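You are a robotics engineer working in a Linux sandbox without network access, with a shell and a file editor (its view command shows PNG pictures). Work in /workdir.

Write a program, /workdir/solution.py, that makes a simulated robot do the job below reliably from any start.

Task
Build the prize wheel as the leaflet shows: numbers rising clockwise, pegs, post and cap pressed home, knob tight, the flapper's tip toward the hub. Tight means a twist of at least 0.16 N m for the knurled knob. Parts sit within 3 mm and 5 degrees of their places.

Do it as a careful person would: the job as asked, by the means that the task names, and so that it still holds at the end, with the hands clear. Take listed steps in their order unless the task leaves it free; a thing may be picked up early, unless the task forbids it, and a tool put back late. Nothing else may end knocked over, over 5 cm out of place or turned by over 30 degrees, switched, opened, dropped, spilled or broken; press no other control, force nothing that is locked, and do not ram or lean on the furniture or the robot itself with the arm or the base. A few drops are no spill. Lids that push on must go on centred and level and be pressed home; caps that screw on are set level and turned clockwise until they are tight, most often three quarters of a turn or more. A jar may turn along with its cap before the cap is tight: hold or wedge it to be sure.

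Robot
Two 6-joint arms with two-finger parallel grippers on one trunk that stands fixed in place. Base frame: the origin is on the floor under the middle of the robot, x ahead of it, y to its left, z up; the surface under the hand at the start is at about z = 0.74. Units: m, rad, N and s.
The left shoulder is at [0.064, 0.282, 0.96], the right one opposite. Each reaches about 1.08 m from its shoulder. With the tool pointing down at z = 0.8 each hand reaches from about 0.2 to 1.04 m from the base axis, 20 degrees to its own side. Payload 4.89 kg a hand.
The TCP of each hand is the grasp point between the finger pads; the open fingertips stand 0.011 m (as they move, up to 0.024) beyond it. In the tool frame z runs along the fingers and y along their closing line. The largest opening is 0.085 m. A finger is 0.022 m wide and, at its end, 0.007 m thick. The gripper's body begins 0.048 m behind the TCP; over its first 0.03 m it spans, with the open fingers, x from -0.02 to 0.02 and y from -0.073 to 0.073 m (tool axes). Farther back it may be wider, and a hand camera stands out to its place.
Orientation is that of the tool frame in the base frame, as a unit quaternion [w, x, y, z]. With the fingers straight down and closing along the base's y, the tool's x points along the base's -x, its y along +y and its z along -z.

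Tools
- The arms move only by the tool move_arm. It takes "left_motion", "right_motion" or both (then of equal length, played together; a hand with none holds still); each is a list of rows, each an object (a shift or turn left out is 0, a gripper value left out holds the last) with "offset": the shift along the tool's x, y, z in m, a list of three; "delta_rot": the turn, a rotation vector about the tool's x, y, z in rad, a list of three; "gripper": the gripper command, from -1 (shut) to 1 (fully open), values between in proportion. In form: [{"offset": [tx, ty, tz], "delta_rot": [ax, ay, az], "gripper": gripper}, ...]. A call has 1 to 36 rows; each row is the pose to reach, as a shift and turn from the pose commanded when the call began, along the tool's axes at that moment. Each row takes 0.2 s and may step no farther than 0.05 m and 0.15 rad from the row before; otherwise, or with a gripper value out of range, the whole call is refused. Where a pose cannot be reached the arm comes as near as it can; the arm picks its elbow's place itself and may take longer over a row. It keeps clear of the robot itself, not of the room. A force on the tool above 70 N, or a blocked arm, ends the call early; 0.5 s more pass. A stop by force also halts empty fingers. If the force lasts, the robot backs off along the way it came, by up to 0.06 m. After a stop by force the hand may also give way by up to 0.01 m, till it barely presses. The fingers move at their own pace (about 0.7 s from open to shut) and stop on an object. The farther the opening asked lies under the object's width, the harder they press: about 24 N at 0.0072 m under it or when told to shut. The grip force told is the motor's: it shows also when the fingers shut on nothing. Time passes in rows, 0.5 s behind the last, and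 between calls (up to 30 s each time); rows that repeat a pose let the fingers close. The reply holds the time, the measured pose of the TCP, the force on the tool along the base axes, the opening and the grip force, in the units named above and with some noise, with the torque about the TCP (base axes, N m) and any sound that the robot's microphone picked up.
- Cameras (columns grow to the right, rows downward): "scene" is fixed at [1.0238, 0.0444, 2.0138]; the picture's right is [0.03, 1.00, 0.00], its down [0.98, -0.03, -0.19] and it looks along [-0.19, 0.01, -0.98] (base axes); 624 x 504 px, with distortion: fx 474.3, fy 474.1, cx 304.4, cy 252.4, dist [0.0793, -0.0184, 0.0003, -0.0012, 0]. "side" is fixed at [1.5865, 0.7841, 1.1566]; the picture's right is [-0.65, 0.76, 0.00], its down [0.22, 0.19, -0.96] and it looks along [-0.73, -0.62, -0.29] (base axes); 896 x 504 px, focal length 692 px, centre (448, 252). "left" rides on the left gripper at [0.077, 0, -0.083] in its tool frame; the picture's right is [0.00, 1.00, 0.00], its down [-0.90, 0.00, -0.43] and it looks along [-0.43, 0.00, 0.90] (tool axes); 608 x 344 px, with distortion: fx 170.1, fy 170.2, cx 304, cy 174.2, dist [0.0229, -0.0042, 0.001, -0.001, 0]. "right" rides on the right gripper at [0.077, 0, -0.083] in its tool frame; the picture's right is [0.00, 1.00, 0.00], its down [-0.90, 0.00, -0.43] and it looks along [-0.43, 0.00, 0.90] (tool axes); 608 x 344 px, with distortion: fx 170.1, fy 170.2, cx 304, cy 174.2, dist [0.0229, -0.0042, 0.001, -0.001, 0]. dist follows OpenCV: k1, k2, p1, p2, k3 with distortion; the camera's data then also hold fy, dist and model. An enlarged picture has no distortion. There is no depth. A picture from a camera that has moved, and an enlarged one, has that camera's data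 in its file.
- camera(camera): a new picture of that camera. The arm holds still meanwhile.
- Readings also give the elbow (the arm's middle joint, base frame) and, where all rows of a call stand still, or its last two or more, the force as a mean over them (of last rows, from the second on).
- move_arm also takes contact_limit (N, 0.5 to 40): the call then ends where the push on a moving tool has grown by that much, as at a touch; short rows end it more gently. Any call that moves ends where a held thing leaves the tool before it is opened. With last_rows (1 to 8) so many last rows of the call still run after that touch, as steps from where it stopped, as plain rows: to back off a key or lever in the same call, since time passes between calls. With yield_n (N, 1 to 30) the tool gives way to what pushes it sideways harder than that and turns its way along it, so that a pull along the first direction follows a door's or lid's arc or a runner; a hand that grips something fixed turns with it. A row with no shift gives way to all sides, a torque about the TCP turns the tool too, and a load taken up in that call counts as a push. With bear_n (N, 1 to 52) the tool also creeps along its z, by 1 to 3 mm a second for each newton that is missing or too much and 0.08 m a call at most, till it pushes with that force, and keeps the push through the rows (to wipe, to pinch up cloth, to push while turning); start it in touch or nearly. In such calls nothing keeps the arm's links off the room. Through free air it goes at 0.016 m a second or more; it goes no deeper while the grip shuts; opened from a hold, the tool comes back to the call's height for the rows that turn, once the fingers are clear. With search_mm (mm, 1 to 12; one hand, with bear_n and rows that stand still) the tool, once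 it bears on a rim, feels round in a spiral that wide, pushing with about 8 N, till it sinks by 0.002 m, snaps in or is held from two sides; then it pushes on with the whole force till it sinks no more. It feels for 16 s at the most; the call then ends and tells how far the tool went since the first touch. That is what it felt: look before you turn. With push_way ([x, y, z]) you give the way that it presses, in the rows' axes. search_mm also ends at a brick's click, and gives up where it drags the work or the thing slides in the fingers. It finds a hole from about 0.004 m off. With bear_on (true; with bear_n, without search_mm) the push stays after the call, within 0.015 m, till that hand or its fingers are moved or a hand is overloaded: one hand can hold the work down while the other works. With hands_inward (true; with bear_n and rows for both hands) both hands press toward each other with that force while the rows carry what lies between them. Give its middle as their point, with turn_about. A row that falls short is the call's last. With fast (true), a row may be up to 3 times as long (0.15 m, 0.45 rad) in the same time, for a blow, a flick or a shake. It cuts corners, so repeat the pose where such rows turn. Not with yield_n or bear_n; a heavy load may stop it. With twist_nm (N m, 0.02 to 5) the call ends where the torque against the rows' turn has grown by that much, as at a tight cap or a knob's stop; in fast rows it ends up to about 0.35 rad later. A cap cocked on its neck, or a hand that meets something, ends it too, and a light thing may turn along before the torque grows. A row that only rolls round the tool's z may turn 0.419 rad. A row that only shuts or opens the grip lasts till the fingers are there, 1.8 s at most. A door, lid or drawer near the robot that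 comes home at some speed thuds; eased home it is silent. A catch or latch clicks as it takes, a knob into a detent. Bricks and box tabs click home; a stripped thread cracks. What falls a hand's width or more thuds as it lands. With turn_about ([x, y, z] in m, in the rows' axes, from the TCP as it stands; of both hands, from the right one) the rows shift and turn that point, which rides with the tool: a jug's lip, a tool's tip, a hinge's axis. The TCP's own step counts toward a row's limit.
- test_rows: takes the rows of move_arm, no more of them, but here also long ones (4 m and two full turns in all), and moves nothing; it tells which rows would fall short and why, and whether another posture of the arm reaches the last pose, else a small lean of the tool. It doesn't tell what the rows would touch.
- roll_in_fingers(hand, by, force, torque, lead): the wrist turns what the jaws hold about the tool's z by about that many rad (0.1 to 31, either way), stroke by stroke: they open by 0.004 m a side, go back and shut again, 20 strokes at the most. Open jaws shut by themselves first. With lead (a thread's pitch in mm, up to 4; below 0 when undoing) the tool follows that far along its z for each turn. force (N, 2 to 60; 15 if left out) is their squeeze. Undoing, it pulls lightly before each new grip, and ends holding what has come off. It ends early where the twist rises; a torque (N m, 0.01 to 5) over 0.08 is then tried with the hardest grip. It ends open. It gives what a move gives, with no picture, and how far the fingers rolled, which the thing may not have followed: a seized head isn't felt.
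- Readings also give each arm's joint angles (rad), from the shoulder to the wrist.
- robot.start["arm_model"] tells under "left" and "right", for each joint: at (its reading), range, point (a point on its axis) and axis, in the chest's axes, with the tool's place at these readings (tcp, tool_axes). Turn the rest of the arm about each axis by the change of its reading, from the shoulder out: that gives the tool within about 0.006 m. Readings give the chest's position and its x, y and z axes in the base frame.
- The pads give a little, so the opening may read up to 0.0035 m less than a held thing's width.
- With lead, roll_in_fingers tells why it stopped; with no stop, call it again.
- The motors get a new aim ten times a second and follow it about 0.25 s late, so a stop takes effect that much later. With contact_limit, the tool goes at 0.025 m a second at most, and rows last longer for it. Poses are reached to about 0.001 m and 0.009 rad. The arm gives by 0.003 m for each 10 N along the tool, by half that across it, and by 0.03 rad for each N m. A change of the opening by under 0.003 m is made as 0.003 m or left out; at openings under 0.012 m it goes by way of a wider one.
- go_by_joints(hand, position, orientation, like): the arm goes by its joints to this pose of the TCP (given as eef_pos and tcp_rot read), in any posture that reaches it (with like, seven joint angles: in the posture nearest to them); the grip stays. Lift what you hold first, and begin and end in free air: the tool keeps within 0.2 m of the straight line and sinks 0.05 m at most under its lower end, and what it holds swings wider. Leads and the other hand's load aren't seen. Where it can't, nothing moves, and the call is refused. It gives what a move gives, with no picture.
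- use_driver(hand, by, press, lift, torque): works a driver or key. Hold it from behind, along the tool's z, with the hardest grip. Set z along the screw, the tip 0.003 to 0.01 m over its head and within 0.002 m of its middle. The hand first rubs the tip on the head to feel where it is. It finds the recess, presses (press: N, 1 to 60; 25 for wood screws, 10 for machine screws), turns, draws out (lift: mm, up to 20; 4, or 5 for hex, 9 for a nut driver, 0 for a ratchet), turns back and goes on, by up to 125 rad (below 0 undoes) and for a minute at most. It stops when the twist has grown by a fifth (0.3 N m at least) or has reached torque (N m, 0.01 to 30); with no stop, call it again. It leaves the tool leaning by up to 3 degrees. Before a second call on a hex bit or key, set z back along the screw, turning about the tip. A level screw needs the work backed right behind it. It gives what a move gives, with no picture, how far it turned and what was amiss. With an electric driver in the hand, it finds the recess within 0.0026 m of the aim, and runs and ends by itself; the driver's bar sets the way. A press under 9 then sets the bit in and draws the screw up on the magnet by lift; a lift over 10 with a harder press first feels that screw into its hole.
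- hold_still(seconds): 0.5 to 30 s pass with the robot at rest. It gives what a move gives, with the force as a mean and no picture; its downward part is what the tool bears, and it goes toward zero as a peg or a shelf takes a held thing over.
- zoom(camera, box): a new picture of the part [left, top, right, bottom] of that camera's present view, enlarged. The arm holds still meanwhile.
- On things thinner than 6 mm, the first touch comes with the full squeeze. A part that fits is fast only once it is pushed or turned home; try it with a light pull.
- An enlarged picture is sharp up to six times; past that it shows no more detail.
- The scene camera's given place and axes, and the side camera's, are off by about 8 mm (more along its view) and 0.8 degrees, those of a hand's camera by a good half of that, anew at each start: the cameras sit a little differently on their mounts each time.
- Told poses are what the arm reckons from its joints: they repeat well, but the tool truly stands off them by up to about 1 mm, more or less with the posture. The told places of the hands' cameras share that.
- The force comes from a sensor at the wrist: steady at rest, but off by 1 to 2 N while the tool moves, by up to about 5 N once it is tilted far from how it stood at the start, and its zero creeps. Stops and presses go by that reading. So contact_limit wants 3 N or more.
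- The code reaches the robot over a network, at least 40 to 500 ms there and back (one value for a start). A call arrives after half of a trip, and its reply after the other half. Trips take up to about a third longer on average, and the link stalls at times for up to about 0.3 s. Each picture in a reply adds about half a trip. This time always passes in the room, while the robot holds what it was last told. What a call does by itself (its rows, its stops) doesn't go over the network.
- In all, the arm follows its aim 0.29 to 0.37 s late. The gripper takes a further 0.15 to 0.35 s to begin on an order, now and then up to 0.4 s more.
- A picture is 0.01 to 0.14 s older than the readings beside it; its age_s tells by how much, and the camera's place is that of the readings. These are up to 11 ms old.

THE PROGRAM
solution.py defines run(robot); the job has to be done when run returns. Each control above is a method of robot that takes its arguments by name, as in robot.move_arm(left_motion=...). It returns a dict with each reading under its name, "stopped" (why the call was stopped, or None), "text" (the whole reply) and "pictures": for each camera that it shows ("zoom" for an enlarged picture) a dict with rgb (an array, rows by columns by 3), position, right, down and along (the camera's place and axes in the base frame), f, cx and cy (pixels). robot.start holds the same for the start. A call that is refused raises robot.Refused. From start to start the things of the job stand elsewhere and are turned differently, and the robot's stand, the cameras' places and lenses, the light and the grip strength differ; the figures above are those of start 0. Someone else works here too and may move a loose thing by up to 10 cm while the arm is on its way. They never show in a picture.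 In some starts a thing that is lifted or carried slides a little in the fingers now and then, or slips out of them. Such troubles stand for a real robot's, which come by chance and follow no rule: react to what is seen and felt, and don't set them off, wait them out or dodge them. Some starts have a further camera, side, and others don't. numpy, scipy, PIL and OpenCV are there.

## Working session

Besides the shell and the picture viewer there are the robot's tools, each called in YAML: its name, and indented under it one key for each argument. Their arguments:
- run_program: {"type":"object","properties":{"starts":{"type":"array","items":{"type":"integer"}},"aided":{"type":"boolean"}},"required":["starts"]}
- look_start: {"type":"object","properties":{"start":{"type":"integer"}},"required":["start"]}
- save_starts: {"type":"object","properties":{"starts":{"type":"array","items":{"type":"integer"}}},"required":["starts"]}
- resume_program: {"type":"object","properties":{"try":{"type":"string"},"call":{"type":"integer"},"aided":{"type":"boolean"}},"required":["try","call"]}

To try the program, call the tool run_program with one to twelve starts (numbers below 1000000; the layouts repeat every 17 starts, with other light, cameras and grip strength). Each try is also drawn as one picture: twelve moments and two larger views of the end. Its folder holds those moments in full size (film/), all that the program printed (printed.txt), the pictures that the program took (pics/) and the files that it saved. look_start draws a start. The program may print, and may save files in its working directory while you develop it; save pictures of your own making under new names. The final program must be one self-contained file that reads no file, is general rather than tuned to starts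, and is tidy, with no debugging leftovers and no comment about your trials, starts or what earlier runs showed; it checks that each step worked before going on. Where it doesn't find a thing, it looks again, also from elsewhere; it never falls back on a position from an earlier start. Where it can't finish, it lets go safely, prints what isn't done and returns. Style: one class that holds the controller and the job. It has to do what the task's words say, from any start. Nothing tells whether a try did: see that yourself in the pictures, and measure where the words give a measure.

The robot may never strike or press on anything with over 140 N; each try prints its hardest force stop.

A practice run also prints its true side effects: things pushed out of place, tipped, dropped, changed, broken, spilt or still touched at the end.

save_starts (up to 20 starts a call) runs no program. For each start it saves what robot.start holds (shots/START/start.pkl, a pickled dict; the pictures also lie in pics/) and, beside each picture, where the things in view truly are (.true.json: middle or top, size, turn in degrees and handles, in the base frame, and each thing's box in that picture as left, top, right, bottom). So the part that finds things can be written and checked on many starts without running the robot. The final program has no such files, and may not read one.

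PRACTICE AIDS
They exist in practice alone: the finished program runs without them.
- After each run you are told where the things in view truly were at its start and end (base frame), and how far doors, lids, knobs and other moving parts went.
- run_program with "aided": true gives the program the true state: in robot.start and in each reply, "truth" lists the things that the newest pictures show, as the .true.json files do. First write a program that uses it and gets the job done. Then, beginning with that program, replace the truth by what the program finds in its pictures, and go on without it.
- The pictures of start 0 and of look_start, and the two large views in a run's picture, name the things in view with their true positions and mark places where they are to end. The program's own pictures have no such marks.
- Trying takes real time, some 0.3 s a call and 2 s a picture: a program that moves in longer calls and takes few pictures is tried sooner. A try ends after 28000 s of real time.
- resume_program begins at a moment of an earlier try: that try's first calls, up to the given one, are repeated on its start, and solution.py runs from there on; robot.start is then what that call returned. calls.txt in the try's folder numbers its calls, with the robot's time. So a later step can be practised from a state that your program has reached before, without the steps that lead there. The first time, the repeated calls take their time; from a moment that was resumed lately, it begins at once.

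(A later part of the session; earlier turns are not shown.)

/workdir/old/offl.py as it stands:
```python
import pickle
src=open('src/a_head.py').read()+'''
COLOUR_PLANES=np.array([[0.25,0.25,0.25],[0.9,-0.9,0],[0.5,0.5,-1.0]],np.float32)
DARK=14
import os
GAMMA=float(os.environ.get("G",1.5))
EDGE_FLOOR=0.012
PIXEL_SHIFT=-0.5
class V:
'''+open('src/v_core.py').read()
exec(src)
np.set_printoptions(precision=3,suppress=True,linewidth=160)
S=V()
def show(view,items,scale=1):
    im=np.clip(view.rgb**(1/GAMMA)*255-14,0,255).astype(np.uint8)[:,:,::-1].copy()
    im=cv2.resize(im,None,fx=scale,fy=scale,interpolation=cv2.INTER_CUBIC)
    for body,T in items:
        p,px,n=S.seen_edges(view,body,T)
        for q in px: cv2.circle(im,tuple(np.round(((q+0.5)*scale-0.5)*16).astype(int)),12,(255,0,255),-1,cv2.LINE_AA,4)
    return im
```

```bash
cd /workdir; python3 view/d4.py 010 011 017; tail -30 runs/017*/calls.txt | cut -c1-200
```

```text
010 v007 seg1 T 0.97( 0.2 -0.0   -1)|X 0.97( 0.2 -0.0   -1)|Z 0.97( 0.2  0.0   -1)|F 0.97( 0.2  0.0   -2)
010 v010 seg2 T 0.98(-0.3 -0.0   -1)|X 0.98(-0.3 -0.0   -1)|Z 0.97(-0.2 -0.2   -0)|F 0.98(-0.5  0.2   -6)
010 v013 seg3 T 0.97(-0.5  0.2    1)|X 0.97(-0.5  0.2    1)|Z 0.97(-0.4  0.2    1)|F 0.98(-1.0  1.2  -12)
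010 v016 seg4 T 0.49(-0.2 -0.0   -1)|X 0.73(-3.6  0.3    3)|Z 0.68( 0.1 -1.5   -1)|F 0.93(-3.8  1.1   11)
010 v019 seg5 T 1.00(-0.1  0.0   -0)|X 1.00(-0.1  0.0   -0)|Z 1.00(-0.1 -0.0   -0)|F 1.00(-0.3  0.2   -5)
010 v022 seg6 T 0.83( 0.3 -0.0   -1)|X 0.83( 0.3 -0.0   -1)|Z 0.82( 0.2  0.2   -1)|F 0.88(-0.1  0.6  -15)
011 v022 seg6 T 0.95( 0.6  0.1   -0)|X 0.94( 0.7  0.1   -0)|Z 0.88( 0.1  0.6   -1)|F 0.96( 0.6  0.3   -7)
011 v027 peg6 T 0.88( 0.0  0.1    0)|X 0.88( 0.1  0.1    0)|Z 0.92(-0.1  0.5   -0)|F 0.93(-1.7  2.3  -83)
011 v030 peg4 T 0.84( 0.2 -0.1   -3)|X 0.78( 0.3 -0.1   -1)|Z 0.60( 0.0 -4.8    0)|F 0.87( 5.3 -6.6   41)
011 v033 peg2 T 1.00(-0.7 -0.2   -2)|X 0.92(-1.1  0.1    1)|Z 1.00( 0.0 -1.2    0)|F 0.89( 4.6 -7.1   68)
017 v003 beag T 0.88(-0.3 -0.1   -0)|X 0.88(-0.3 -0.1   -0)|Z 0.88(-0.1 -0.3    1)|F 0.84(-2.3  1.7   -8)
017 v007 whel T 0.95( 0.2 -0.0    1)|X 0.95( 0.2 -0.0    0)|Z 0.94( 0.1 -0.0    1)|F 0.95( 0.2 -0.0    1)
017 v011 peg1 T 0.93( 0.1  0.0   -0)|X 0.93( 0.1  0.0   -0)|Z 0.96( 0.0  0.2   -0)|F 0.85(-2.3  4.5 -130)
017 v017 peg1 T 0.78( 0.1  0.1   -0)|X 0.76( 0.1  0.1   -0)|Z 0.83(-0.1  0.4   -0)|F 0.79(-2.0  3.9  -87)
017 v023 peg2 T 0.90( 0.7 -0.0    1)|X 0.91( 0.8 -0.1    0)|Z 0.83( 0.3  0.7    1)|F 0.82( 0.7  0.2   40)
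017 v031 peg1 T 0.83( 0.3  0.1    0)|X 0.83( 0.3  0.1    0)|Z 0.82( 0.1  0.6    0)|F 0.71(-1.8  4.2  -66)
017 v044 covr T 0.95( 0.0 -0.1   -1)|X 0.95( 0.0 -0.1   -1)|Z 0.95( 0.0 -0.2   -0)|F 0.95( 0.0 -0.1   -2)
017 v049 knob T 0.98( 0.4 -0.3   -2)|X 0.98( 0.4 -0.4   -2)|Z 0.94( 0.4 -0.4   -1)|F 1.00(-0.0 -0.3  -68)
017 v055 post T 0.87(-0.1  0.1   -4)|X 0.87(-0.1  0.1   -4)|Z 0.87(-0.2  0.3   -3)|F 0.94( 0.6 -1.4  -28)
017 v057 post T 0.89(-0.2 -0.0    2)|X 0.89(-0.2  0.0    2)|Z 0.90(-0.1 -0.2    1)|F 0.85(-0.8  1.2   11)
017 v066 flar T 0.88(-0.4  0.0   -0)|X 0.88(-0.5  0.1   -0)|Z 0.88(-0.1 -0.2   -1)|F 0.93(-2.3  2.5  -42)
017 v068 flar T 0.83( 0.1 -0.1    0)|X 0.83( 0.0 -0.1    0)|Z 0.84( 0.1 -0.3    1)|F 0.96( 2.6 -3.0   65)
017 v073 capp T 1.00(-0.3  0.0    0)|X 1.00(-0.4  0.1    0)|Z 1.00(-0.2 -0.2   -0)|F 1.00(-0.2  0.2   47)
305 716.2 s move_arm
306 717.7 s move_arm
307 719.3 s move_arm
308 721.2 s move_arm
309 721.7 s zoom
310 722.5 s zoom
311 726.9 s move_arm
312 727.3 s zoom
313 729.0 s move_arm
314 731.1 s move_arm
315 733.0 s move_arm
316 734.9 s move_arm
317 738.3 s move_arm
318 738.8 s zoom
319 741.2 s move_arm
320 741.7 s zoom
321 744.1 s move_arm
322 745.5 s move_arm
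323 747.0 s move_arm
324 748.9 s move_arm
325 750.7 s move_arm
326 751.2 s zoom
327 752.0 s zoom
328 754.4 s move_arm
329 754.8 s zoom
330 755.6 s zoom
331 758.5 s move_arm
332 760.4 s move_arm
333 760.9 s zoom
334 761.7 s zoom
```

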